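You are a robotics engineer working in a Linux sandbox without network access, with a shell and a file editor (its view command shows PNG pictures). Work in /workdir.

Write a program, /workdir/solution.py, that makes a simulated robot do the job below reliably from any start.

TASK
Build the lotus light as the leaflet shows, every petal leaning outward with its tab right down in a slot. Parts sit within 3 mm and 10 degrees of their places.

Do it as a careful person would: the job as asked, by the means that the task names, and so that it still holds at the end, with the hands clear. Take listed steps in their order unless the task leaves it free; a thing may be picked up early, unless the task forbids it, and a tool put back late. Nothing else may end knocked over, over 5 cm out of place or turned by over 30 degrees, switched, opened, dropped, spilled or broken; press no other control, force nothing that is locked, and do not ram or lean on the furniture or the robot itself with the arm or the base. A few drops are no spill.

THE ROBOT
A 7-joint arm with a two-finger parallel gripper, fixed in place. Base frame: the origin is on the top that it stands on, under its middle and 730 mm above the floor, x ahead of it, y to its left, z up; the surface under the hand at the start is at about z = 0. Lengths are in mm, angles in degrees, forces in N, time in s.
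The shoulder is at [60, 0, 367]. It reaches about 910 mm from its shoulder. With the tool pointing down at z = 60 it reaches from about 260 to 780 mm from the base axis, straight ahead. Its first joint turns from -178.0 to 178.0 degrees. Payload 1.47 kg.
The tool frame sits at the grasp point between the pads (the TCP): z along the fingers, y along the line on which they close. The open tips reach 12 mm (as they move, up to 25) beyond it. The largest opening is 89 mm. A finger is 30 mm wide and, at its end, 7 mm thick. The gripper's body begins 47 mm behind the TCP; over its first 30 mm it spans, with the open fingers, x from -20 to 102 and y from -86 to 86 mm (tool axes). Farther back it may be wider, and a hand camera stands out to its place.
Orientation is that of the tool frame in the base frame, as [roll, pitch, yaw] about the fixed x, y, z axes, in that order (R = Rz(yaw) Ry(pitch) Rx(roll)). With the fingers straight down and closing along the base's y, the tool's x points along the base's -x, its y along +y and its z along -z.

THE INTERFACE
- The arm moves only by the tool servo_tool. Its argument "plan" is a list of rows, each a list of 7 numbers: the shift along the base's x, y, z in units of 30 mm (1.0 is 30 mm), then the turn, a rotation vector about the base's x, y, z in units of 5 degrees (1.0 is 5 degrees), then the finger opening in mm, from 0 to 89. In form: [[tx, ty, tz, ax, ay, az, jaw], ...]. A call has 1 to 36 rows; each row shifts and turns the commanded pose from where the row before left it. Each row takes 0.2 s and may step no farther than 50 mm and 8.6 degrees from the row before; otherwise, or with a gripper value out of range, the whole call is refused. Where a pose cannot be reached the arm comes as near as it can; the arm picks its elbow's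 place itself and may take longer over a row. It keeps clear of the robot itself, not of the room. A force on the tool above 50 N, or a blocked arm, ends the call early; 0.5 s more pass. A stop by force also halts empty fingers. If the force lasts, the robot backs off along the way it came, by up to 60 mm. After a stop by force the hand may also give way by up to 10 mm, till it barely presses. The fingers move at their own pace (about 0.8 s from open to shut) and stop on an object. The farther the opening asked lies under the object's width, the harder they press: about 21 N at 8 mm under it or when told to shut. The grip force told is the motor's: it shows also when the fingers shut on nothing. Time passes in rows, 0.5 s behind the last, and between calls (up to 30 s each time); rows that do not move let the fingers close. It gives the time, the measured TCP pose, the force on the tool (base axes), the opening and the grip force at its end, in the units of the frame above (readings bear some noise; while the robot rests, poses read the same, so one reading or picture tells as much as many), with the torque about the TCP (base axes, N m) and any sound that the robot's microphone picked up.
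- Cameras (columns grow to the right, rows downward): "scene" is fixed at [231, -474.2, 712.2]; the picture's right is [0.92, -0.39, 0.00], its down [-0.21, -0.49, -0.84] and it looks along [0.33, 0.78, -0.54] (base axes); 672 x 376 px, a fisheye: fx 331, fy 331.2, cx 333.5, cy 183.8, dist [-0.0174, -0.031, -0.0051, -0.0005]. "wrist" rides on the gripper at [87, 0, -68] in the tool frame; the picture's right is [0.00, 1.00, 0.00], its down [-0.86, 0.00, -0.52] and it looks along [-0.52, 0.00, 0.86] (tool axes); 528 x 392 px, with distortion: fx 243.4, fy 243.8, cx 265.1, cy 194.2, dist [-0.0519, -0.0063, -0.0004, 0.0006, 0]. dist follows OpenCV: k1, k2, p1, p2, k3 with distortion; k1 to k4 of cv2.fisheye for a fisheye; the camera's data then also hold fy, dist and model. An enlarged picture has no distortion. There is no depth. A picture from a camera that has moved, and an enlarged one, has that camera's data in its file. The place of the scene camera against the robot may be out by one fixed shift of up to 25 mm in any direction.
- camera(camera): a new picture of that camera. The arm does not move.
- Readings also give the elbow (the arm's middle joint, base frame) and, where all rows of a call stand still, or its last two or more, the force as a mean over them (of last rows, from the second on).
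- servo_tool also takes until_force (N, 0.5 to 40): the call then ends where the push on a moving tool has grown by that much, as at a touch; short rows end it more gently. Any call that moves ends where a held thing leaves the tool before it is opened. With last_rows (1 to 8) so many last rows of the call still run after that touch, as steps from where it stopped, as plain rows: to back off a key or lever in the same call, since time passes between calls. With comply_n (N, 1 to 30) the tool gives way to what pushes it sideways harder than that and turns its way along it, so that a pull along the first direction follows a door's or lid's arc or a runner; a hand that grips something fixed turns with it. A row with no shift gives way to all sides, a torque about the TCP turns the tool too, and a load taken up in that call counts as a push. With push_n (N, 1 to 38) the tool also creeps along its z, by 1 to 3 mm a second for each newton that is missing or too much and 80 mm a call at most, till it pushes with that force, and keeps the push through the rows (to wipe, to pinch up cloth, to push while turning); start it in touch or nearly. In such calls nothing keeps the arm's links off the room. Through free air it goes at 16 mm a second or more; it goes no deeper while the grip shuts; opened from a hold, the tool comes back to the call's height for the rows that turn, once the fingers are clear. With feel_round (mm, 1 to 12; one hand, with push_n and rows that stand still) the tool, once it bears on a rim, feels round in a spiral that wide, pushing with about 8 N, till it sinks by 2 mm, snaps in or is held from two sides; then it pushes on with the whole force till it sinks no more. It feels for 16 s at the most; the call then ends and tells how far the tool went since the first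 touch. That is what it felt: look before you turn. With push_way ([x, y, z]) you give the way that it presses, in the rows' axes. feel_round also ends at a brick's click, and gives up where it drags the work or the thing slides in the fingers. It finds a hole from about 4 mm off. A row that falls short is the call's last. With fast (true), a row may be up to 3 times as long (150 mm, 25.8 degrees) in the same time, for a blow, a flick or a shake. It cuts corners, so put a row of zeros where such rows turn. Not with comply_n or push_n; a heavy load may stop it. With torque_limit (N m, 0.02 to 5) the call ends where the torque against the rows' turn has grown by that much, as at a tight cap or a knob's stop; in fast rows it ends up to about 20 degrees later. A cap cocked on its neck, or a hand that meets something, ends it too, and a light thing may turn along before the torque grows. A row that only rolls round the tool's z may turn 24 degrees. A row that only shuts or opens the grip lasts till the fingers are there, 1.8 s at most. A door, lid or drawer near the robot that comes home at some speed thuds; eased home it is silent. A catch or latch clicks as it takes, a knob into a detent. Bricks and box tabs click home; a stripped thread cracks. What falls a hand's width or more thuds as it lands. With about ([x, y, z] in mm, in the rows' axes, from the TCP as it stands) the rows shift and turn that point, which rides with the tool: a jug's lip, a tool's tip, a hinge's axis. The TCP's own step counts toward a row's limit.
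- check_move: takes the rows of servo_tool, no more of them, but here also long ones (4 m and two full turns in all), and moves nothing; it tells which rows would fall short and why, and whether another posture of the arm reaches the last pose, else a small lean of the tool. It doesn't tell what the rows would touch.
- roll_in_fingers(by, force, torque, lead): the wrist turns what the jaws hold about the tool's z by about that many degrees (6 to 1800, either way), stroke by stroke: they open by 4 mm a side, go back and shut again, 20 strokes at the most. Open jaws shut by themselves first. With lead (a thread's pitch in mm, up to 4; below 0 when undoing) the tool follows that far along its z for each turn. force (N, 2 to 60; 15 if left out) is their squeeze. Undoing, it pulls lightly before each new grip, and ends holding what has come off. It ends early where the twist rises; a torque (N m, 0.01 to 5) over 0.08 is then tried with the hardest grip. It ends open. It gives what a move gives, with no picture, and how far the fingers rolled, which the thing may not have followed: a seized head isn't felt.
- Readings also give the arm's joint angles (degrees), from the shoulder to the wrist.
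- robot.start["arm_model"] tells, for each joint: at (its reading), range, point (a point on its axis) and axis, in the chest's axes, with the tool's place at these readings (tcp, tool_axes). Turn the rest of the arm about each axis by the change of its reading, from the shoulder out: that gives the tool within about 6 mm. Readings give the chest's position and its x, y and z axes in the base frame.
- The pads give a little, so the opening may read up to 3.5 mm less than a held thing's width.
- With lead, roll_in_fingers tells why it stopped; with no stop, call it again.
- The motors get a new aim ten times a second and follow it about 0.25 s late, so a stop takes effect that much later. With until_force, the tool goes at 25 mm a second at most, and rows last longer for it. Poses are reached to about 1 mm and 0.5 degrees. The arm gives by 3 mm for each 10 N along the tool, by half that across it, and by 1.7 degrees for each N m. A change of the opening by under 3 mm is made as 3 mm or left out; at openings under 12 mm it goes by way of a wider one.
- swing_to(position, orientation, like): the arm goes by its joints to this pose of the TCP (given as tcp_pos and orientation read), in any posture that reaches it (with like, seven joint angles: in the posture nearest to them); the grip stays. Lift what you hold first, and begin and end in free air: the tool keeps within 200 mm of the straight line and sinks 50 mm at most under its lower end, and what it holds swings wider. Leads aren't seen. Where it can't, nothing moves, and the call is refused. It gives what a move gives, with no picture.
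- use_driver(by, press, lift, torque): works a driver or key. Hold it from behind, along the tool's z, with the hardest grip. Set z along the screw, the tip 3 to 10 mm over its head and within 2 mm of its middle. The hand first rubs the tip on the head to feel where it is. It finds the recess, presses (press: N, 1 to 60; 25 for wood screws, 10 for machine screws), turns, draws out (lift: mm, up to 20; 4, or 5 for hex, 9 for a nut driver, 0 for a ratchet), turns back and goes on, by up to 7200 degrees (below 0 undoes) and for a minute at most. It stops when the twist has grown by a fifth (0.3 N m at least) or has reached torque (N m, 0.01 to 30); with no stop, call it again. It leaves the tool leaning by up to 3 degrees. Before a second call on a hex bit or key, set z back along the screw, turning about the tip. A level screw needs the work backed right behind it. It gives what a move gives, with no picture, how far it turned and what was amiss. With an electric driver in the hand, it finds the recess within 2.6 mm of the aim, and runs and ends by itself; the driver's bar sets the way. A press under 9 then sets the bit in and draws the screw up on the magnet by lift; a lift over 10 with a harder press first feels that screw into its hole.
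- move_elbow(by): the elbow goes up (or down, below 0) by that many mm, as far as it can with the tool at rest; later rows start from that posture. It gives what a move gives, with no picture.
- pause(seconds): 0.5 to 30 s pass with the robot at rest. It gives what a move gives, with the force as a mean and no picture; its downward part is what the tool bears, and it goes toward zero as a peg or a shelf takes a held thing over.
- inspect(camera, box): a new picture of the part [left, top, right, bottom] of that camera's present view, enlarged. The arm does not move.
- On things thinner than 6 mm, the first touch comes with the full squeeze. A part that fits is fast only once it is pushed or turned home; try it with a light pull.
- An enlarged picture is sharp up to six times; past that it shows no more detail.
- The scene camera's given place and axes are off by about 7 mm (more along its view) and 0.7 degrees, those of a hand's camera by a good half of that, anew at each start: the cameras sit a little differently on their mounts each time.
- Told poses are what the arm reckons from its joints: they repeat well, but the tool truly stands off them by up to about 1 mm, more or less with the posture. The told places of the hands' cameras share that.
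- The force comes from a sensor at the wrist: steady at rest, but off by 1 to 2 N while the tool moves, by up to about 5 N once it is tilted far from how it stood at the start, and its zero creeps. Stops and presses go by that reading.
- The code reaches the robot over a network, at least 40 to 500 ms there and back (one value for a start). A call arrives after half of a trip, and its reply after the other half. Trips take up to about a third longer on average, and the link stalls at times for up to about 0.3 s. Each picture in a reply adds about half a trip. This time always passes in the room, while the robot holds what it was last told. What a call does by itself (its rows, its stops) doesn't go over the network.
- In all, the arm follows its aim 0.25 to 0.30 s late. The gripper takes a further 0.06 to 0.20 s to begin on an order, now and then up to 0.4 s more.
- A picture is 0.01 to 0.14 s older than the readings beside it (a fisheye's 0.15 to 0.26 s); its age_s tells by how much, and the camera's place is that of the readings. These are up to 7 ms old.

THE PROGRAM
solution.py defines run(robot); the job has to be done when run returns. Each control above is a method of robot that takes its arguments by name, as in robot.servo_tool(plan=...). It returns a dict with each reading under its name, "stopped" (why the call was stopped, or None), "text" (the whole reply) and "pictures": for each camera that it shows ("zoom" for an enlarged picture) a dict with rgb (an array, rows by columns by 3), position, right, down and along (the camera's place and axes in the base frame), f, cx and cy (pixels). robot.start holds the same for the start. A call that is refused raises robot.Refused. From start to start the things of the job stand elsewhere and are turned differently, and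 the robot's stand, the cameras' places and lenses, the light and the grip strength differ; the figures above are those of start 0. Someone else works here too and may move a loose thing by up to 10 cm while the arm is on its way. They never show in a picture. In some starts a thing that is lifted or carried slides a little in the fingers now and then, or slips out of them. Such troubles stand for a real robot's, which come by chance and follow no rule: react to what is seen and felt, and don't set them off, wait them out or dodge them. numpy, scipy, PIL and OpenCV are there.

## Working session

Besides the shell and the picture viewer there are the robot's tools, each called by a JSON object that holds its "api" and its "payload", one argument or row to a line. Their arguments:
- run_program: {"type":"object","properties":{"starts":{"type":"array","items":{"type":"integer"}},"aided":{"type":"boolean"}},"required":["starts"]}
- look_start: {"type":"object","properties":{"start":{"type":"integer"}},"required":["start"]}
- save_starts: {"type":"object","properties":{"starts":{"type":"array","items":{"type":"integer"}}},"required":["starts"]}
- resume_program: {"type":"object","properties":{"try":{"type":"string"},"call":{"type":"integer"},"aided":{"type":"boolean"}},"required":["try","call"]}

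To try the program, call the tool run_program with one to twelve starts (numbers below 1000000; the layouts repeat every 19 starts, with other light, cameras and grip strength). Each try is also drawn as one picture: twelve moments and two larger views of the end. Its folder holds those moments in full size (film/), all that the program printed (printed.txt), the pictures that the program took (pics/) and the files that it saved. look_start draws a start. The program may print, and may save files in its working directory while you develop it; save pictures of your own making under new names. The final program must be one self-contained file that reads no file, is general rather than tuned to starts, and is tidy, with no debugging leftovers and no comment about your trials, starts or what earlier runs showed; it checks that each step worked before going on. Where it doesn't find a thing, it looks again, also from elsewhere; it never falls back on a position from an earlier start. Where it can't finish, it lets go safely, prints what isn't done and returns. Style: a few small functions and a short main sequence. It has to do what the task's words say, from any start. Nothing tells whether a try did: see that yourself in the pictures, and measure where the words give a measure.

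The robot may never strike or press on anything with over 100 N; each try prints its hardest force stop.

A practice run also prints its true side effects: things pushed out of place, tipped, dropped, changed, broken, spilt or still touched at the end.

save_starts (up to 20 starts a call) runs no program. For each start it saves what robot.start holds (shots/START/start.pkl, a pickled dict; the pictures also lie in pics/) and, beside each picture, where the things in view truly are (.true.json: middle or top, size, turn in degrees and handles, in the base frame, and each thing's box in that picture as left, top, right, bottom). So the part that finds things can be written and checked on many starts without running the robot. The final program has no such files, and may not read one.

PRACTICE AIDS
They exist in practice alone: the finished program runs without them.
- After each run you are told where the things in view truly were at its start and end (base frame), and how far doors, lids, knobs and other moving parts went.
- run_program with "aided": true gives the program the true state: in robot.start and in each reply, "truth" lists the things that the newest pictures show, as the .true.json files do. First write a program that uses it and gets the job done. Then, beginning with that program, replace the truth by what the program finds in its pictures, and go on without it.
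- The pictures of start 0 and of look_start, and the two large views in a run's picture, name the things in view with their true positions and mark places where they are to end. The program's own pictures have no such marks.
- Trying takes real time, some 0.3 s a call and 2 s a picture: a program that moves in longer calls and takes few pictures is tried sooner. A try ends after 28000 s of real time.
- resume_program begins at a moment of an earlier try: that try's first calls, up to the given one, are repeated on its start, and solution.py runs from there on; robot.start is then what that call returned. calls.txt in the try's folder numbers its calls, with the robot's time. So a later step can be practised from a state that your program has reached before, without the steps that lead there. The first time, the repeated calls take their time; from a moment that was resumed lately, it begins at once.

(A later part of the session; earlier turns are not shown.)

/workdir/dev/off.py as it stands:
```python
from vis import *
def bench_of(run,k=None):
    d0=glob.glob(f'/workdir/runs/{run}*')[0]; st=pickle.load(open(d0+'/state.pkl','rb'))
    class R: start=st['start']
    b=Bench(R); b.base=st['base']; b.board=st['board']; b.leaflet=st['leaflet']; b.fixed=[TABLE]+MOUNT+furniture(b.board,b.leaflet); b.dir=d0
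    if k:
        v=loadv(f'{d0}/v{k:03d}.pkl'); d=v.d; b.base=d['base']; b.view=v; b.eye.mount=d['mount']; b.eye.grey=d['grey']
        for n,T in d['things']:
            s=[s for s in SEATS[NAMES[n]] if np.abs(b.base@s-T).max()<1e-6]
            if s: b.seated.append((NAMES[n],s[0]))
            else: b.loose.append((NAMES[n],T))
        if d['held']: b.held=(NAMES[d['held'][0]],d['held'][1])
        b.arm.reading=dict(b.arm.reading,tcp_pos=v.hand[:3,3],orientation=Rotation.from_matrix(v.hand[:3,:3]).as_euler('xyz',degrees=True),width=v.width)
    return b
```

```bash
cd /workdir; wc -l src/*.py dev/*.py; cat src/a_geom.py src/d_arm.py
```

```text
    70 src/a_geom.py
   165 src/b_model.py
   167 src/c_vision.py
   260 src/d_arm.py
   264 src/e_job.py
    76 src/f_plan.py
   207 src/g_steps.py
    50 dev/ba.py
    11 dev/cam.py
    12 dev/chroma.py
     8 dev/ed.py
     5 dev/exp1.py
    69 dev/lib0.py
    54 dev/lib1.py
  1219 dev/lotus.py
     7 dev/mont.py
     9 dev/mont2.py
    14 dev/off.py
    83 dev/shape.py
     8 dev/t1.py
    14 dev/t10.py
     7 dev/t11.py
     8 dev/t12.py
    10 dev/t13.py
    12 dev/t14.py
     9 dev/t15.py
     6 dev/t16.py
    14 dev/t17.py
    12 dev/t2.py
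     7 dev/t3.py
    23 dev/t4.py
    17 dev/t5.py
    11 dev/t6.py
     6 dev/t7.py
     8 dev/t8.py
    13 dev/t9.py
    19 dev/v.py
    35 dev/vis.py
    10 dev/z_dev.py
    32 dev/z_dip.py
     0 dev/z_full.py
    21 dev/z_grip.py
    31 dev/z_log.py
    14 dev/z_probe.py
     6 dev/z_run1.py
    26 dev/z_swing.py
  3129 total
"""Builds the lotus light: the tea light, then five pink and five white petals.

Poses are 4x4 matrices in the base frame (mm, degrees). Everything is found with the wrist
camera by matching models of the kit's parts to its pictures.
"""
from contextlib import suppress
from functools import cached_property
from itertools import islice, product

import cv2
import numpy as np
from scipy.optimize import least_squares
from scipy.spatial.transform import Rotation

RANDOM = np.random.default_rng(0)
inv, norm = np.linalg.inv, np.linalg.norm


# ---------------------------------------------------------------- geometry

def pose(position=(0, 0, 0), rotation=np.eye(3)):
    position, rotation = np.asarray(position, float), np.asarray(rotation, float)
    T = np.tile(np.eye(4), np.broadcast_shapes(position.shape[:-1], rotation.shape[:-2]) + (1, 1))
    T[..., :3, :3], T[..., :3, 3] = rotation, position
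    return T


def shift(x=0, y=0, z=0):
    return pose((x, y, z))


def turn(axis, angle):
    return twist(np.multiply.outer(angle, np.eye(6)[3 + 'xyz'.index(axis)]))


def twist(steps):
    """Poses from rows of three shifts and a rotation vector."""
    steps = np.asarray(steps, float)
    rotation = Rotation.from_rotvec(steps[..., 3:6].reshape(-1, 3), degrees=True).as_matrix()
    return pose(steps[..., :3], rotation.reshape(steps.shape[:-1] + (3, 3)))


def rotation_vector(R):
    return Rotation.from_matrix(R[..., :3, :3]).as_rotvec(degrees=True)


def placed(T, points):
    return np.asarray(points, float) @ np.swapaxes(T[..., :3, :3], -1, -2) + T[..., None, :3, 3]


def grid(*axes):
    return np.stack(np.meshgrid(*axes, indexing='ij'), -1).reshape(-1, len(axes)).astype(float)


def ring(radius, z, count=24):
    angle = np.arange(count) * 2 * np.pi / count
    return np.c_[radius * np.cos(angle), radius * np.sin(angle), np.full(count, float(z))]


def dot(a, b):
    return (a * b).sum(-1, keepdims=True)


def unit(v):
    return v / (norm(v, axis=-1, keepdims=True) + 1e-9)


def ramp(x, low, high):
    return np.clip((x - low) / (high - low), 0, 1)


# ---------------------------------------------------------------- the arm and the room

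DOWN = turn('y', 180)
HOVER = 190


class Trouble(Exception):
    """A step could not be done."""


def fingertip(width):
    """How far the fingertips reach beyond the TCP."""
    return np.sqrt(55 ** 2 - (width / 2 - 8.9) ** 2) - 30


def finger_boxes(width):
    tip, y = fingertip(width), width / 2
    one = np.array([[[-15.5, y, tip - 41], [15.5, y + 7, tip]], [[-8, y, tip - 41], [8, y + 13, tip - 9.5]],
                    [[-14, y, tip - 62], [14, y + 24, tip - 28]]])
    other = one * [1, -1, 1]
    return np.r_[one, np.sort(other, axis=1)]


def hand_boxes(width):
    y = width / 2 + 45
    return np.r_[finger_boxes(width), [[[-26, -y, -95], [26, y, -44]], [[-42, -60, -170], [42, 60, -70]],
                                       [[-61, -20, -130], [-28, 20, -80]], [[30, -30, -112], [117, 30, -62]]]]


def hand_points(width):
    """Points on the hand's surface, closest together at the fingertips."""
    counts = [(9, 3, 7), (5, 3, 5), (3, 2, 2)] * 2 + [(3, 5, 3)] * 4
    return np.concatenate([grid(*map(np.linspace, low, high, count))
                           for (low, high), count in zip(hand_boxes(width), counts)])


def solid(T, low, high, is_round=False):
    low, high = np.array(low, float), np.array(high, float)
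    return inv(T @ pose((low + high) / 2)), (high - low) / 2, is_round


def distance(points, solids):
    """Distance of each point from the nearest of some boxes and upright cylinders."""
    nearest = np.full(points.shape[:-1], np.inf)
    for inverse, half, is_round in solids:
        local = np.abs(placed(inverse, points))
        if is_round:
            local[..., 0], local[..., 1] = norm(local[..., :2], axis=-1), 0
        nearest = np.minimum(nearest, (local - half).max(-1))
    return nearest


def clearance(poses, points, solids):
    """For poses close to each other: how far the points placed by each keep from the solids (12 at most)."""
    near = points[distance(placed(poses.mean(0), points), solids) < 24]
    return distance(placed(poses, near), solids).min(-1, initial=12)


TABLE = solid(shift(), (-2e3, -2e3, -500), (2e3, 2e3, 0))
MOUNT = [solid(shift(), (-170, -137, 0), (141, 219, 104)), solid(shift(-110, 175), (-50, -50, 0), (50, 50, 2e3), True)]
TRUNK = [solid(shift(60), (-75, -75, 0), (75, 75, 300), True), solid(shift(60), (-110, -110, 280), (110, 110, 450), True)]


def furniture(board, leaflet):
    """The walls, the leaflet, and the board with its racks."""
    racks = [((-75, y - 11, 0), (55, y + 11, 22)) for y in (260, -230)]
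    racks += [((-120, y - 11, 0), (100, y + 11, 22)) for y in (370, -330)]
    walls = [((340, -2e3, 0), (900, 2e3, 2e3)), ((-2e3, -900, 0), (2e3, -575, 2e3))]
    return ([solid(board, *box) for box in [((-161, -401, -50), (161, 401, 6))] + racks + walls]
            + [solid(leaflet @ SLOPE, (-5, -216, -260), (335, 216, 5))])


class Arm:
    """Moves the arm and reckons its postures. Stretched upright, its joints turn about z and y by turns."""

    def __init__(self, robot):
        self.robot, self.reading, model = robot, robot.start, robot.start['arm_model']
        chest, self.limits = np.array(robot.start['chest position']), np.array(model['range']).T
        self.axes, self.points = unit(np.array(model['axis'])), np.array(model['point']) + chest
        self.tool = pose(model['tcp'] + chest, Rotation.from_matrix(np.array(model['tool_axes']).T).as_matrix())
        self.tool, self.points = (rows[0] for rows in self.forward(-np.array([model['at']])))
        self.axes = np.eye(3)[[2, 1, 2, 1, 2, 1, 2]]
        self.aim, self.opening = self.pose, min(89, self.width)

    @property
    def pose(self):
        rotation = Rotation.from_euler('xyz', self.reading['orientation'], degrees=True)
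        return pose(self.reading['tcp_pos'], rotation.as_matrix())

    @property
    def width(self):
        return self.reading['width']

    @property
    def joints(self):
        return np.array(self.reading['joint angles'])

    def forward(self, joints):
        """Tool poses and joint places for rows of joint angles."""
        turns = twist(np.concatenate([np.zeros(joints.shape + (3,)), joints[..., None] * self.axes], -1))
        links = pose(self.points) @ turns @ pose(-self.points)
        for i in range(1, 7):
            links[:, i] = links[:, i - 1] @ links[:, i]
        return links[:, 6] @ self.tool, placed(links, self.points[:, None])[:, :, 0]

    def inverse(self, target):
        """Joint angles for a tool pose, two rows for each step of the last joint, and which rows are real."""
        def frame(a, b):
            b = unit(b - dot(a, b) * a)
            return np.stack([a, b, np.cross(a, b)], -1)

        roll, sign = grid(np.arange(-171, 172, 3), (1, -1)).T
        shoulder, elbow, wrist, flange = self.points[[0, 3, 4, 6]]
        moved = target @ inv(self.tool) @ pose(flange) @ turn('z', -roll) @ pose(-flange)
        upper, fore, reach = elbow - shoulder, wrist - elbow, placed(moved, wrist)[:, 0] - shoulder
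        fold = (norm(reach, axis=1) ** 2 - upper @ upper - fore @ fore) / (2 * norm(upper) * norm(fore))
        bend = np.degrees(np.arccos(fold.clip(-1, 1)) + np.arctan2(*upper[::2]) - np.arctan2(*fore[::2]))
        bent = turn('y', bend)[:, :3, :3]
        before, after = frame(unit(upper + bent @ fore), bent[..., 2]), frame(unit(reach), moved[:, :3, 1])
        square = (-dot(bent[..., 2], before[..., 0]) * dot(moved[:, :3, 1], after[..., 0])
                  / (dot(bent[..., 2], before[..., 1]) * dot(moved[:, :3, 1], after[..., 1]) + 1e-9))[:, 0]
        swivel = turn('x', sign * np.degrees(np.arccos(square.clip(-1, 1))))[:, :3, :3]
        R = after @ swivel @ inv(before)
        W, way = inv(R @ bent) @ moved[:, :3, :3], np.where(R[:, 2, 0] > 0, -1, 1)
        q = np.degrees([np.arctan2(way * R[:, 1, 2], way * R[:, 0, 2]), way * np.arccos(R[:, 2, 2].clip(-1, 1)),
                        np.arctan2(way * R[:, 2, 1], -way * R[:, 2, 0]),
                        np.arctan2(-W[:, 0, 1], W[:, 1, 1]), np.arctan2(-W[:, 2, 0], W[:, 2, 2])])
        return np.c_[q[:3].T, bend, q[3:].T, roll], (np.abs(fold) < 0.98) & (np.abs(square) < 1)

    def link_gap(self, joints, solids):
        """Least distance of the arm's links from the solids and of its wrist from its own trunk."""
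        T, places = self.forward(joints)
        chain = np.concatenate([places[:, [2, 3, 4, 6]], placed(T, [[0, 0, -170]])], 1)
        spheres = np.concatenate([chain[:, :-1] + t * np.diff(chain, axis=1) for t in (0, 0.33, 0.67)], 1)
        return np.minimum(distance(spheres, solids).min(1) - 60, distance(chain[:, 2:], TRUNK).min(1) - 40)

    def postures(self, path, solids, spare=3):
        """Postures for the last pose of a short path, from which all of it can be followed; easy ones first.

        spare: so many degrees are left in each joint, and so many millimetres round each link.
        """
        cost, before = 0, None
        for target in path:
            joints, real = self.inverse(target)
            room = np.c_[joints - self.limits[0], self.limits[1] - joints, np.zeros(len(joints))]
            real &= (room[:, :-1] > spare).all(1) & np.isfinite(cost)
            if before is not None:
                real &= np.abs(joints - before)[:, 3:].max(1) < 35
            if not real.any():
                return []
            room[real, -1] = self.link_gap(joints[real], solids)
            _, lift, swivel, _, twirl, wrist, _ = np.abs(joints).T
            strain = (swivel * (0.2 + lift / 60) + 0.3 * np.minimum(twirl, 70) + 4 * np.maximum(0, 25 - wrist)
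                      + 0.2 * (np.maximum(0, 25 - room) ** 2).sum(1))
            cost, before = np.where(real & (room[:, -1] > spare), np.maximum(cost, strain), np.inf), joints
        cost += 0.1 * np.abs(joints - self.joints).sum(1)
        chosen = []
        for q in joints[cost.argsort()[:np.isfinite(cost).sum()]]:
            if all(np.abs(q - other)[4:].max() > 35 for other in chosen):
                chosen.append(q)
        return chosen

    def trace(self, poses, **guard):
        """Leads the tool through close poses, the first of which stands for the present one."""
        poses = poses @ inv(poses[0]) @ self.aim
        rows = np.c_[np.diff(poses[:, :3, 3], axis=0) / 30, rotation_vector(poses[1:] @ inv(poses[:-1])) / 5,
                     np.full(len(poses) - 1, self.opening)].tolist()
        for first in range(0, len(rows), 36):
            self.reading = self.robot.servo_tool(plan=rows[first:first + 36], **guard)
            if self.reading['stopped']:
                break
        self.aim = self.pose if self.reading['stopped'] else poses[-1]
        self.aim[:3, 3] += 0.4 * (self.pose - self.aim)[:3, 3]

    def move(self, target, opening=None, step=45, **guard):
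        """Goes straight to the target."""
        self.opening = self.opening if opening is None else float(opening)
        way = np.r_[(target - self.aim)[:3, 3], rotation_vector(target @ inv(self.aim))]
        count = int(max(norm(way[:3]) / step, norm(way[3:]) / 8)) + 1
        steps = twist(np.linspace(0, way, count + 1))
        self.trace(pose(self.aim[:3, 3] + steps[:, :3, 3], steps[:, :3, :3] @ self.aim[:3, :3]), **guard)

    def grip(self, opening):
        self.move(self.aim, opening)

    def settle(self):
        """Waits till the fingers have come to rest; a springy part makes them hunt for a while."""
        widths = [self.width]
        while len(widths) < 3 or np.ptp(widths[-3:]) > 0.6 and len(widths) < 12:
            self.reading = self.robot.pause(seconds=0.5)
            widths.append(self.width)

    def can_reach(self, target):
        """Whether the arm, from its present posture, can go straight to the target."""
        row = [*((target - self.aim)[:3, 3] / 12 / 30).tolist(), 0, 0, 0, self.opening]
        return 'fall short' not in self.robot.check_move(plan=[row] * 12)['text']

    def swing(self, joints):
        """Goes by the joints to a posture; tells whether the robot took the order."""
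        target = self.forward(joints[None])[0][0]
        angles = Rotation.from_matrix(target[:3, :3]).as_euler('xyz', degrees=True)
        try:
            self.reading = self.robot.swing_to(position=target[:3, 3].tolist(), orientation=angles.tolist(),
                                               like=joints.tolist())
        except self.robot.Refused:
            return False
        self.aim = self.pose if self.reading['stopped'] else target
        return True

    def glide(self, joints):
        """Goes evenly in all joints to a posture; where a swing is refused, the tool is led along its path."""
        target = self.forward(joints[None])[0][0]
        if not self.swing(joints):
            path = self.forward(np.linspace(self.joints, joints, 41))[0]
            pace = max(norm(np.diff(path[:, :3, 3], axis=0), axis=1).max() / 45,
                       norm(rotation_vector(path[1:] @ inv(path[:-1])), axis=1).max() / 7.5)
            self.trace(self.forward(np.linspace(self.joints, joints, int(40 * pace) + 2))[0])
            if norm((self.pose - target)[:3, 3]) < 20:
                self.swing(joints)
        if norm((self.pose - target)[:3, 3]) > 20:
            raise Trouble('the arm did not get to its next place')

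    def travel(self, goal, solids, load):
        """Goes to a posture by the shortest of some routes that keeps clear of the solids."""
        def drawn_in(joints, shoulder):
            wrist = self.forward(joints[None])[1][0, 4] - self.points[0]
            return np.r_[np.degrees(np.arctan2(wrist[1], wrist[0])), shoulder, 0, 135, joints[4:]]

        def gap(stops):
            joints = np.concatenate([np.linspace(a, b, 25) for a, b in zip(stops, stops[1:])])
            tool = placed(self.forward(joints)[0], points)
            return min(self.link_gap(joints, solids).min(), distance(tool, solids + TRUNK).min())

        start, points = self.joints, np.r_[hand_points(self.width)[::3], load]
        routes = [[start, goal]]
        for shoulder in (-10, -30, -50):
            first, last = drawn_in(start, shoulder), drawn_in(goal, shoulder)
            routes += [[start, *stops, goal] for stops in ([(first + last) / 2], [first], [last], [first, last])]
        routes.sort(key=lambda stops: np.abs(np.diff(stops, axis=0)).max(1).sum() + 20 * len(stops))
        at_ends = min(gap([start, start]), gap([goal, goal]))
        for margin in (min(25, at_ends - 2), min(5, at_ends - 5)):
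            for stops in routes:
                if gap(stops) > margin:
                    for joints in stops[1:]:
                        self.glide(joints)
                    return
        raise Trouble('the arm found no way to its next place')


def raised(T, height):
    return shift(z=height) @ T


def hovering(T):
    return raised(T, max(HOVER - T[2, 3], 0))


def lean(hand):
    return np.degrees(np.arccos(np.clip(-hand[2, 2], -1, 1)))
```

```bash
cd /workdir; cat dev/t17.py; cat dev/build.sh; cat dev/z_dev.py dev/z_log.py
```

```text
from off import *
b=bench_of('022',191); arm=b.arm
for q in ([17,-45,-50,169,-42,53,-24],[-54,-40,42,169,42,52,60],[-11,-38,-24,172,-26,49,-47],[3,-36,-31,168,-26,64,-5],[35,-24,23,166,23,34,-52],[1,-29,-33,169,-37,29,-143]):
    q=np.array([q],float); T=arm.forward(q)[0][0]; J,ok=arm.inverse(T); e=np.abs(arm.forward(J[ok])[0]-T).max(); t=time.time(); P=b.postures(raised(T,-120)); t=time.time()-t
    print(q[0],show(T),'gap',arm.link_gap(q,b.solids()).round(),'err',round(e,3),ok.sum(),'nearest',np.abs(J[ok]-q).max(1).min().round(),round(t,3)); print('    ',*[p.round() for p in P])
part,H=b.held
hand=b.base@b.free_seats(part)[0]@inv(H); print(b.postures(hand),b.postures(hand,10))
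# feasibility of the seats for several base places
for bx,by,yaw in [(289,0,0),(289,-50,0),(289,-100,0),(289,-350,0),(240,169,45),(275,134,45),(452,-43,45)]:
    B=shift(bx,by,26)@turn('z',yaw); print(bx,by)
    b.fixed=[TABLE]+MOUNT; b.base=B
    for part in (PINK,WHITE):
        print('  ',part.name,' '.join(''.join('#' if b.postures(h,10) else '+' if b.postures(h,3) else '.' for h in [B@s@pose(part.centre)@turn('y',-a)@DOWN@shift(z=-15) for a in range(-25,31,5)]) for s in SEATS[part]))
    print('   light',' '.join(''.join('#' if b.postures(h,10) else '.' for h in [B@shift(z=8)@turn('z',y)@turn('y',-a)@DOWN@shift(z=-15) for a in (-15,0,15)]) for y in range(0,360,30)))
#!/bin/sh
cd /workdir; cat src/*.py dev/z_dev.py > dev/lotus.py
[ -n "$1" ] && cat src/*.py dev/z_dev.py dev/z_log.py dev/$1 > solution.py
exit 0

import pickle, time
np.set_printoptions(precision=2, suppress=True, linewidth=200)
def show(a):
    if isinstance(a,np.ndarray) and a.shape==(4,4): return f'{a[:3,3].round(2)}<{Rotation.from_matrix(a[:3,:3]).as_euler("ZYX",degrees=True).round(1)}'
    if isinstance(a,(float,np.floating)): return f'{a:.2f}'
    if isinstance(a,list): return '['+' '.join(map(show,a))+']'
    return str(a)
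LOG=[None]
def DEBUG(*a): print(*map(show,a),file=LOG[0],flush=True)
LOG[0]=open('log.txt','w')
_print=print
def print(*a,**k):
    _print(*a,**k)
    if not k: _print('!!',*a,file=LOG[0],flush=True)
_photo=Bench.photo; _n=[0]
def photo(self,point,radius):
    v=_photo(self,point,radius); _n[0]+=1
    pickle.dump(dict(rgb=np.uint8(v.rgb),hand=v.hand,width=v.width,told=v.told,f=v.f,middle=v.middle,mount=self.eye.mount,grey=self.eye.grey,base=self.base,board=self.board,point=point,held=self.held and (self.held[0].name,self.held[1]),things=[(p.name,T) for p,T in self.things()],t=self.arm.reading['t']),open(f'v{_n[0]:03d}.pkl','wb')); DEBUG('photo',_n[0],self.arm.reading['t'],v.hand)
    return v
Bench.photo=photo
_swing=Arm.swing
def swing(self,q):
    q0=self.joints; ok=_swing(self,q); e=np.abs(self.joints-q)[[1,3,4,5,6]].max()
    if not ok or e>12 or self.reading['stopped']: DEBUG('SWING',ok,q.round(),q0.round(),self.joints.round(),self.reading['stopped'])
    return ok
Arm.swing=swing
_trace=Arm.trace
def trace(self,P,**k):
    T=P[-1]@inv(P[0])@self.aim; _trace(self,P,**k); e=norm((self.pose-T)[:3,3]); s=self.reading['stopped']
    if s or e>2: DEBUG('  move',self.reading['t'],'short by',(self.pose-T)[:3,3],(s or '')[:70],[l[:150] for l in self.reading['text'].split('\n') if 'reach' in l or 'short' in l])
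Arm.trace=trace
_cr=Arm.can_reach
def can_reach(self,T):
    ok=_cr(self,T); DEBUG('  reach',ok,self.joints.round()); return ok
Arm.can_reach=can_reach
_fw=Bench.find_workplace
def fw(b):
    _fw(b); DEBUG('base',b.base,'board',b.board,'leaflet',inv(b.board)@b.leaflet,'mount',b.eye.mount,'grey',b.eye.grey,'rms',np.sqrt(np.mean(b.cal[:-7]**2))*2,b.cal[-7:])
    pickle.dump(dict(base=b.base,board=b.board,leaflet=b.leaflet,start={k:v for k,v in b.arm.robot.start.items()}),open('state.pkl','wb'))
Bench.find_workplace=fw
```

```bash
cd /workdir; cat src/b_model.py src/c_vision.py
```

```text
# ---------------------------------------------------------------- models of the parts

class Shape:
    """A part: coloured probe points for a coarse search, and its outline for a fine fit.

    A probe is (colour, points, weight); a negative weight means that the colour is not there.
    A body is (colour, rings), a closed surface through a stack of rings of points.
    A flat thing has fixed edges (points, outward directions, colours) for its outline.
    """

    def __init__(self, probes, bodies=(), centre=(0, 0, 0), edges=None):
        self.probes, self.centre, self.edges = probes, np.array(centre, float), edges
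        self.colours = [colour for colour, _ in bodies]
        self.bodies = [np.concatenate([0 * r[:1] + r[0].mean(0), r, 0 * r[:1] + r[-1].mean(0)])
                       for _, r in bodies]

    @cached_property
    def triangles(self):
        corners, owner = [], []
        for index, a in enumerate(self.bodies):
            b = np.roll(a, -1, 1)
            for trio in ((a[:-1], b[:-1], b[1:]), (a[:-1], b[1:], a[1:])):
                corners.append(np.stack(trio, 2).reshape(-1, 3, 3))
                owner.append(np.full(len(corners[-1]), index))
        return np.concatenate(corners), np.concatenate(owner)

    @cached_property
    def cloud(self):
        corners = self.triangles[0]
        return np.unique(np.r_[corners[:, 0], corners.mean(1)].round(1), axis=0)

    @cached_property
    def radius(self):
        return norm(self.cloud - self.centre, axis=1).max()

    def first_hit(self, eye, targets):
        """For rays from the eye: how far (1 at the target) they first meet a body, and which."""
        corners, owner = self.triangles
        u, v, s = corners[:, 1] - corners[:, 0], corners[:, 2] - corners[:, 0], eye - corners[:, 0]
        rays, q = targets - eye, np.cross(s, u)
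        det = rays @ np.cross(v, u).T + 1e-12
        a, b, t = rays @ np.cross(v, s).T / det, rays @ q.T / det, (v * q).sum(1) / det
        t = np.where((a >= 0) & (b >= 0) & (a + b <= 1) & (t > 0), t, np.inf)
        return t.min(1), owner[t.argmin(1)]

    def outline(self, eye):
        """Visible silhouette: points, their outward directions, and the colour inside."""
        if self.edges:
            return self.edges
        found = []
        for index, a in enumerate(self.bodies):
            b = np.roll(a, -1, 1)
            normal = unit(np.cross(b[1:] - a[:-1], a[1:] - b[:-1]))
            front = (normal * (eye - (a[:-1] + a[1:] + b[:-1] + b[1:]) / 4)).sum(-1) > 0
            lengthwise = (a[:-1], a[1:], normal + np.roll(normal, 1, 1), front != np.roll(front, 1, 1))
            crosswise = (a[1:-1], b[1:-1], normal[1:] + normal[:-1], front[1:] != front[:-1])
            for start, end, out, edge in (lengthwise, crosswise):
                start, step, out = start[edge], (end - start)[edge], out[edge]
                side = unit(np.cross(step, start - eye))
                side *= np.sign((side * out).sum(1))[:, None]
                count = np.round(norm(step, axis=1) / 1.6).astype(int)
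                i = np.repeat(np.arange(len(count)), count)
                along = (np.arange(len(i)) - (np.cumsum(count) - count)[i] + 0.5) / count[i]
                found.append((start[i] + along[:, None] * step[i], side[i], np.full(len(i), index)))
        points, sides, body = (np.concatenate(column) for column in zip(*found))
        depth, behind = self.first_hit(eye, points + 0.15 * sides)
        colours = np.array(self.colours)
        seen = np.isinf(depth) | ((depth > 1.005) & (colours[behind] != colours[body]))
        return points[seen], sides[seen], colours[body[seen]]


def block(x, y, bottom, top, bevel):
    """Rings of a box with bevelled edges."""
    def section(a, b, z):
        quarter = np.array([[a, b - bevel, z], [a - bevel, b, z]])
        half = np.r_[quarter, quarter[::-1] * [-1, 1, 1]]
        return np.r_[half, half * [-1, -1, 1]]
    a, b = x / 2, y / 2
    return np.array([section(a - bevel, b - bevel, bottom), section(a, b, bottom + bevel),
                     section(a, b, top - bevel), section(a - bevel, b - bevel, top)])


class Petal(Shape):
    """Origin under the collar, x the way it leans, z up. It is held by its edges at `centre`."""
    STATIONS = np.array([0, .06, .12, .2, .28, .36, .44, .52, .6, .68, .76, .84, .92, 1])
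    count, sunk, tab, soft, spins = 5, 14, 14, True, [np.eye(4)]
    attitudes = [turn('z', yaw) @ turn('y', tilt) for yaw in range(0, 360, 30) for tilt in (2, 40, 75, -115)]

    def __init__(self, colour, rest, leans, root, lean, length, cup, half_widths, rim):
        half, rim = np.array(half_widths), np.array(rim)
        blade = shift(root[0], 0, root[1]) @ turn('y', lean)
        across = np.linspace(-1, 1, 7)
        depth = cup * (half[:, None] / 20) ** 2 * (1 - across ** 2) - rim[:, None]
        sheet = np.stack(np.broadcast_arrays(depth, half[:, None] * across, length * self.STATIONS[:, None]), -1)
        rings = np.concatenate([sheet + [0.65, 0, 0], sheet[:, ::-1] - [0.65, 0, 0]], 1)
        edge = np.concatenate([sheet[2:, 0], sheet[2:, -1]])
        beyond = edge + 3.5 * unit(edge - sheet[6, [0, -1]].mean(0))
        inside = (sheet[2:-1] * [1, 0.85, 1])[:, [0, 1, 3, 5, 6]].reshape(-1, 3)
        probes = [(colour, placed(blade, inside), 1), (colour, placed(blade, beyond), -0.7),
                  ('collar', grid([-2, 2], [-6, 0, 6], [3, 8]), 0.3)]
        bodies = [(colour, placed(blade, rings)), ('collar', block(7.9, 17.9, 0, 11.2, 0.4)),
                  ('collar', block(3.9, 14.0, -self.tab, 1, 0.55))]
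        super().__init__(probes, bodies, placed(blade, sheet[half.argmax(), [0, -1]]).mean(0))
        self.colour, self.width, self.name = colour, 2 * half.max(), colour + ' petal'
        self.rests, self.leans = (rest, 35, 10), leans


class Light(Shape):
    """The tea light; origin under its middle."""
    colour, width, name, rests, leans = 'candle', 38, 'tea light', (0,), range(-45, 46, 15)
    count, sunk, tab, soft, spins = 1, 8, 0, False, [turn('z', yaw) for yaw in range(0, 360, 30)]
    attitudes = [np.eye(4)] + [turn('z', yaw) @ turn('y', 90) for yaw in range(0, 360, 45)]

    def __init__(self):
        def lathe(*profile):
            return np.array([ring(radius, z) for radius, z in profile])
        probes = [('cream', ring(14, 19), 1), ('cream', ring(24, 19), -0.5),
                  ('flame', np.r_[ring(2, 24, 4), ring(2, 29, 4)], 0.7)]
        bodies = [('cup', lathe((18, 0), (19, 1), (19, 16.4))), ('cream', lathe((19, 18.6), (18, 19.6))),
                  ('flame', lathe((2.75, 19.8), (4.9, 24.7), (2.95, 31.2), (0.6, 36.7)))]
        super().__init__(probes, bodies, (0, 0, 16))


class Base(Shape):
    """The lotus base; origin in the middle of its top, x toward an inner slot."""
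    INNER = [turn('z', 72 * k) @ shift(33) for k in range(5)]
    OUTER = [turn('z', 36 + 72 * k) @ shift(53) for k in range(5)]
    SLOT = np.array([2.15, 7.2, 0])

    def __init__(self):
        slots = np.array(self.INNER + self.OUTER)
        probes = [('green', np.r_[ring(25, 0, 6), ring(45, 0, 12), ring(60, 0)], 1), ('green', ring(95, -20), -1),
                  ('dark', placed(slots, grid([0], [-4, 0, 4], [0])).reshape(-1, 3), 0.5)]
        rim = np.r_[grid([-1, 1], np.linspace(-0.8, 0.8, 8), [0]), grid([-0.5, 0, 0.5], [-1, 1], [0])]
        points = placed(slots, rim * self.SLOT).reshape(-1, 3)
        sides = placed(slots, rim * self.SLOT - np.trunc(rim)).reshape(-1, 3) - points
        points = np.r_[points, ring(64, 0, 90), ring(19.6, 0, 30)]
        edges = points, np.r_[sides, ring(1, 0, 90), -ring(1, 0, 30)], np.full(len(points), 'green')
        super().__init__(probes, [('green', np.array([ring(64, -20), ring(64, -0.2)]))], edges=edges)


def border(half_x, half_y, z):
    """Points round a rectangle."""
    along = np.linspace(-0.95, 0.95, 16)
    return np.r_[grid([-1, 1], along, [1]), grid(along, [-1, 1], [1])] * [half_x, half_y, z]


PINK = Petal('pink', 52, range(-25, 31, 5), (1.3, 9.6), 47.5, 62.7, 2.6,
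             [10.08, 14.34, 18.13, 22.19, 25.24, 27.32, 28.21, 27.94, 26.35, 23.56, 19.65, 14.74, 8.81, .3],
             [-.32, -.92, -1.43, -1.79, -2.01, -2.22, -2.52, -2.94, -3.40, -3.81, -3.98, -3.64, -2.57, -1.09])
WHITE = Petal('white', 73, range(-25, 21, 5), (1.6, 10.0), 21.0, 54.5, 4.74,
              [8.91, 12.75, 15.89, 19.02, 20.57, 21.15, 20.71, 19.27, 17.33, 14.84, 11.96, 8.67, 4.93, .3],
              [.38, .37, .52, .72, .83, .70, .30, -.24, -.77, -1.22, -1.48, -1.49, -1.12, -.45])
LIGHT, BASE = Light(), Base()
SEATS = {LIGHT: [shift(z=-8) @ spin for spin in LIGHT.spins], PINK: BASE.OUTER, WHITE: BASE.INNER}
BOARD = Shape([('board', border(160 - inset, 400 - inset, 6), np.sign(inset)) for inset in (-25, -6, 6, 25)],
              edges=(border(160, 400, 4), np.trunc(border(1, 1, 0)), np.full(64, 'board')))
SLOPE = turn('y', -54)
LEAFLET = Shape([('white', placed(SLOPE, np.r_[grid([8], range(-200, 201, 20), [0]),
                                               grid(range(10, 150, 14), [-203, 203], [0])]), 1),
                 ('white', np.r_[grid([-10], range(-200, 201, 20), [0]),
                                 grid(range(0, 40, 4), [-222, 222], [0])], -1)],
                [('white', placed(SLOPE @ shift(163), block(326, 420, -1, 0, 0.2)))])


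# ---------------------------------------------------------------- pictures and model matching

class Eye:
    """What is learnt about the wrist camera: its mount and its colour cast."""

    def __init__(self, picture, tcp):
        self.mount = pose(camera_axes(picture).T @ (picture['position'] - np.array(tcp)))
        self.f, self.middle = picture['f'], np.array([picture['cx'], picture['cy']])
        self.size, self.grey = np.array(picture['rgb'].shape[1::-1]), np.zeros(2)


def camera_axes(picture):
    return Rotation.from_matrix(np.c_[picture['right'], picture['down'], picture['along']]).as_matrix()


class View:
    """One undistorted picture with its camera."""

    def __init__(self, picture, hand, width, eye):
        self.rgb, self.hand, self.width, self.eye = picture['rgb'].astype(np.float32), hand, width, eye
        self.told = pose(hand[:3, 3], camera_axes(picture))
        self.f, self.middle = picture['f'], np.array([picture['cx'], picture['cy']])
        self.size = np.array(self.rgb.shape[1::-1])

    @property
    def pose(self):
        return self.told @ self.eye.mount

    def project(self, points):
        local = placed(inv(self.pose), points)
        return local[..., :2] * self.f / np.maximum(local[..., 2:], 1) + self.middle

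    @cached_property
    def chroma(self):
        level = np.log(cv2.GaussianBlur(self.rgb, (0, 0), 1.0) + 3)
        return level[..., [0, 2]] - level[..., 1:2]

    @cached_property
    def contrast(self):
        mix = np.float32([[0.3, 0.5, 0.2], [1.5, -1.5, 0], [0, -1.5, 1.5]])
        return cv2.GaussianBlur(self.rgb, (0, 0), 0.8) @ mix.T

    @cached_property
    def clear(self):
        """1 where the fingers are not in the picture."""
        mask = np.ones(self.rgb.shape[:2], np.float32)
        for low, high in finger_boxes(self.width):
            corners = self.project(placed(self.hand, grid(*zip(low - 1, high + 1))))
            cv2.fillConvexPoly(mask, cv2.convexHull(np.int32(corners.clip(-9999, 9999))), 0)
        return mask

    @cached_property
    def colours(self):
        """How well each pixel fits each material (0 to 1, a half if unknown), by hue against the board's."""
        red, blue = np.moveaxis(self.chroma - self.eye.grey.astype(np.float32), -1, 0)
        level = self.contrast[..., 0]
        lit = ramp(level, 35, 55)
        pale = lit * ramp(np.abs(red + 0.005 - 0.15 * blue), 0.065, 0.035)
        maps = dict(pink=lit * ramp(red, 0.12, 0.22) * ramp(blue, -0.2, -0.1),
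                    white=pale * ramp(blue, -0.04, -0.08) * ramp(blue, -0.34, -0.27),
                    collar=lit * ramp(np.abs(red + 0.02), 0.11, 0.07) * ramp(np.abs(blue + 0.38), 0.19, 0.12),
                    cream=lit * ramp(np.abs(red - 0.02), 0.08, 0.05) * ramp(np.abs(blue + 0.2), 0.12, 0.07),
                    flame=ramp(red, 0.08, 0.16) * ramp(blue, -0.5, -0.65),
                    green=ramp(red, -0.12, -0.2) * ramp(blue, -0.3, -0.42),
                    board=ramp(np.hypot(red, blue), 0.1, 0.06), cup=0.5 * lit,
                    dark=ramp(level / (cv2.GaussianBlur(level, (0, 0), 12) + 1), 0.9, 0.6))
        maps['candle'] = np.maximum(maps['cream'], maps['flame']) * cv2.dilate(maps['flame'], np.ones((31, 31)))
        return {name: (0.5 + (fit - 0.5) * self.clear).astype(np.float32) for name, fit in maps.items()}


def sample(image, pixels, outside=0.0):
    flat = pixels.reshape(-1, pixels.shape[-2], 2).astype(np.float32)
    values = cv2.remap(image, flat, None, cv2.INTER_LINEAR, borderValue=(outside,) * 4)
    return values.reshape(pixels.shape[:-1] + image.shape[2:])


def match(shape, poses, views):
    """How well the probes fit at each pose: 1 at best, 0 where nothing is seen."""
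    score = 0
    for view, (colour, points, weight) in product(views, shape.probes):
        seen = sample(view.colours[colour], view.project(placed(poses, points)), 0.5)
        score = score + weight * (2 * seen.mean(-1) - 1)
    return score / len(views) / sum(abs(weight) for _, _, weight in shape.probes)


def search(shape, seeds, views, spread, keep=1, rounds=9, tries=60):
    """Climbs from each seed pose by ever smaller random steps; gives the best poses."""
    best, spread = np.array(seeds) @ pose(shape.centre), np.array(spread, float)
    for _ in range(rounds):
        steps = RANDOM.normal(size=(len(best), tries, 6)) * spread
        steps[:, 0] = 0
        poses = best[:, None] @ twist(steps)
        score = match(shape, poses @ pose(-shape.centre), views)
        order = np.argsort(-score.max(1))[:max(keep, int(0.75 * len(best)))]
        best, spread = poses[order, score.argmax(1)[order]], 0.75 * spread
    return best[:keep] @ pose(-shape.centre)


def find_edges(view, pixels, normals, colours, reach):
    """Offset along each normal of the clearest edge within reach, and how clear it is."""
    steps = np.arange(-reach - 1, reach + 1.01, 0.5)
    line = pixels[:, None] + normals[:, None] * steps[:, None]
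    slope = norm(np.gradient(sample(view.contrast, line), 0.5, axis=1), axis=2)
    inside = np.zeros_like(slope)
    for colour in set(colours):
        chosen = colours == colour
        inside[chosen] = sample(view.colours[colour], line[chosen] - 3 * normals[chosen, None])
    peak = (slope >= np.roll(slope, 1, 1)) & (slope >= np.roll(slope, -1, 1)) & (np.abs(steps) <= reach)
    merit = peak * np.sqrt(slope) * (0.4 + inside) * np.exp(-0.7 * (steps / reach) ** 2)
    at = (np.arange(len(line)), merit.argmax(1))
    near = np.maximum(slope - 0.6 * slope[at][:, None], 0) * (np.abs(steps - steps[at[1], None]) < 2)
    clear = ramp(slope[at], 1.5, 5) * peak[at] * (0.5 + 0.5 * inside[at])
    return (near * steps).sum(1) / (near.sum(1) + 1e-9), clear


def unhidden(points, eye, others):
    """Which points no other thing hides from the eye."""
    shown = np.ones(len(points), bool)
    for shape, T in others:
        local, source = placed(inv(T), points), placed(inv(T), eye)[0]
        near = norm(np.cross(unit(local - source), shape.centre - source), axis=1) < shape.radius
        if near.any():
            shown[near] &= shape.first_hit(source, local[near])[0] > 1
    return shown


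def refine(shape, start, views, doubt, others=(), squeeze=1.0, reaches=(4, 3, 2, 1.2, 0.8, 0.6)):
    """Fits the outline to edges. doubt: how far each shift, turn and the squeeze may be off.

    Gives the pose and the share of the outline that lies on an edge.
    """
    def posed(x):
        scale = np.eye(4) + np.diag([0, 1, 0, 0]) * (squeeze - 1 + x[..., 6, None, None])
        return start @ pose(shape.centre) @ twist(x) @ scale @ pose(-shape.centre)

    x, doubt, quality = np.zeros(7), np.r_[doubt, 0][:7] + 1e-4, 0
    for reach in reaches:
        slopes, errors, weights = [], [], []
        for view in views:
            T, eye = posed(x), view.pose[:3, 3]
            points, sides, colours = shape.outline(placed(inv(T), eye)[0])
            scale = view.f / norm(placed(T, shape.centre) - eye)
            pixels, span = view.project(placed(T, points)), max(2, np.ceil(reach * scale))
            shown = ((pixels > span + 2) & (pixels < view.size - span - 3)).all(1)
            shown &= (sample(view.clear, pixels) > 0.5) | (norm(placed(T, points) - eye, axis=1) < 135)
            shown[shown] = unhidden(placed(T, points + 0.3 * sides)[shown], eye, others)
            if not shown.any():
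                continue
            points, pixels = points[shown], pixels[shown]
            normals = unit(view.project(placed(T, points + 0.01 * sides[shown])) - pixels)
            offset, clear = find_edges(view, pixels, normals, colours[shown], span)
            moved = view.project(placed(posed(x + 1e-3 * np.eye(7)), points)) - pixels
            noise = max(0.6, span / 4)
            slopes.append((moved * normals).sum(-1).T / 1e-3 / noise)
            errors.append(offset / noise)
            weights.append(clear)
        if not slopes:
            return start, 0
        J, error, weight = (np.concatenate(column) for column in (slopes, errors, weights))
        step = np.zeros(7)
        for _ in range(6):
            w = 0.25 * weight / (1 + (error - J @ step) ** 2)
            step = np.linalg.solve((J.T * w) @ J + np.diag(doubt ** -2), (J.T * w) @ error - x / doubt ** 2)
        x, quality = x + step, np.mean(weight / (1 + (error - J @ step) ** 2 / 2))
    return start @ pose(shape.centre) @ twist(x) @ pose(-shape.centre), quality
```

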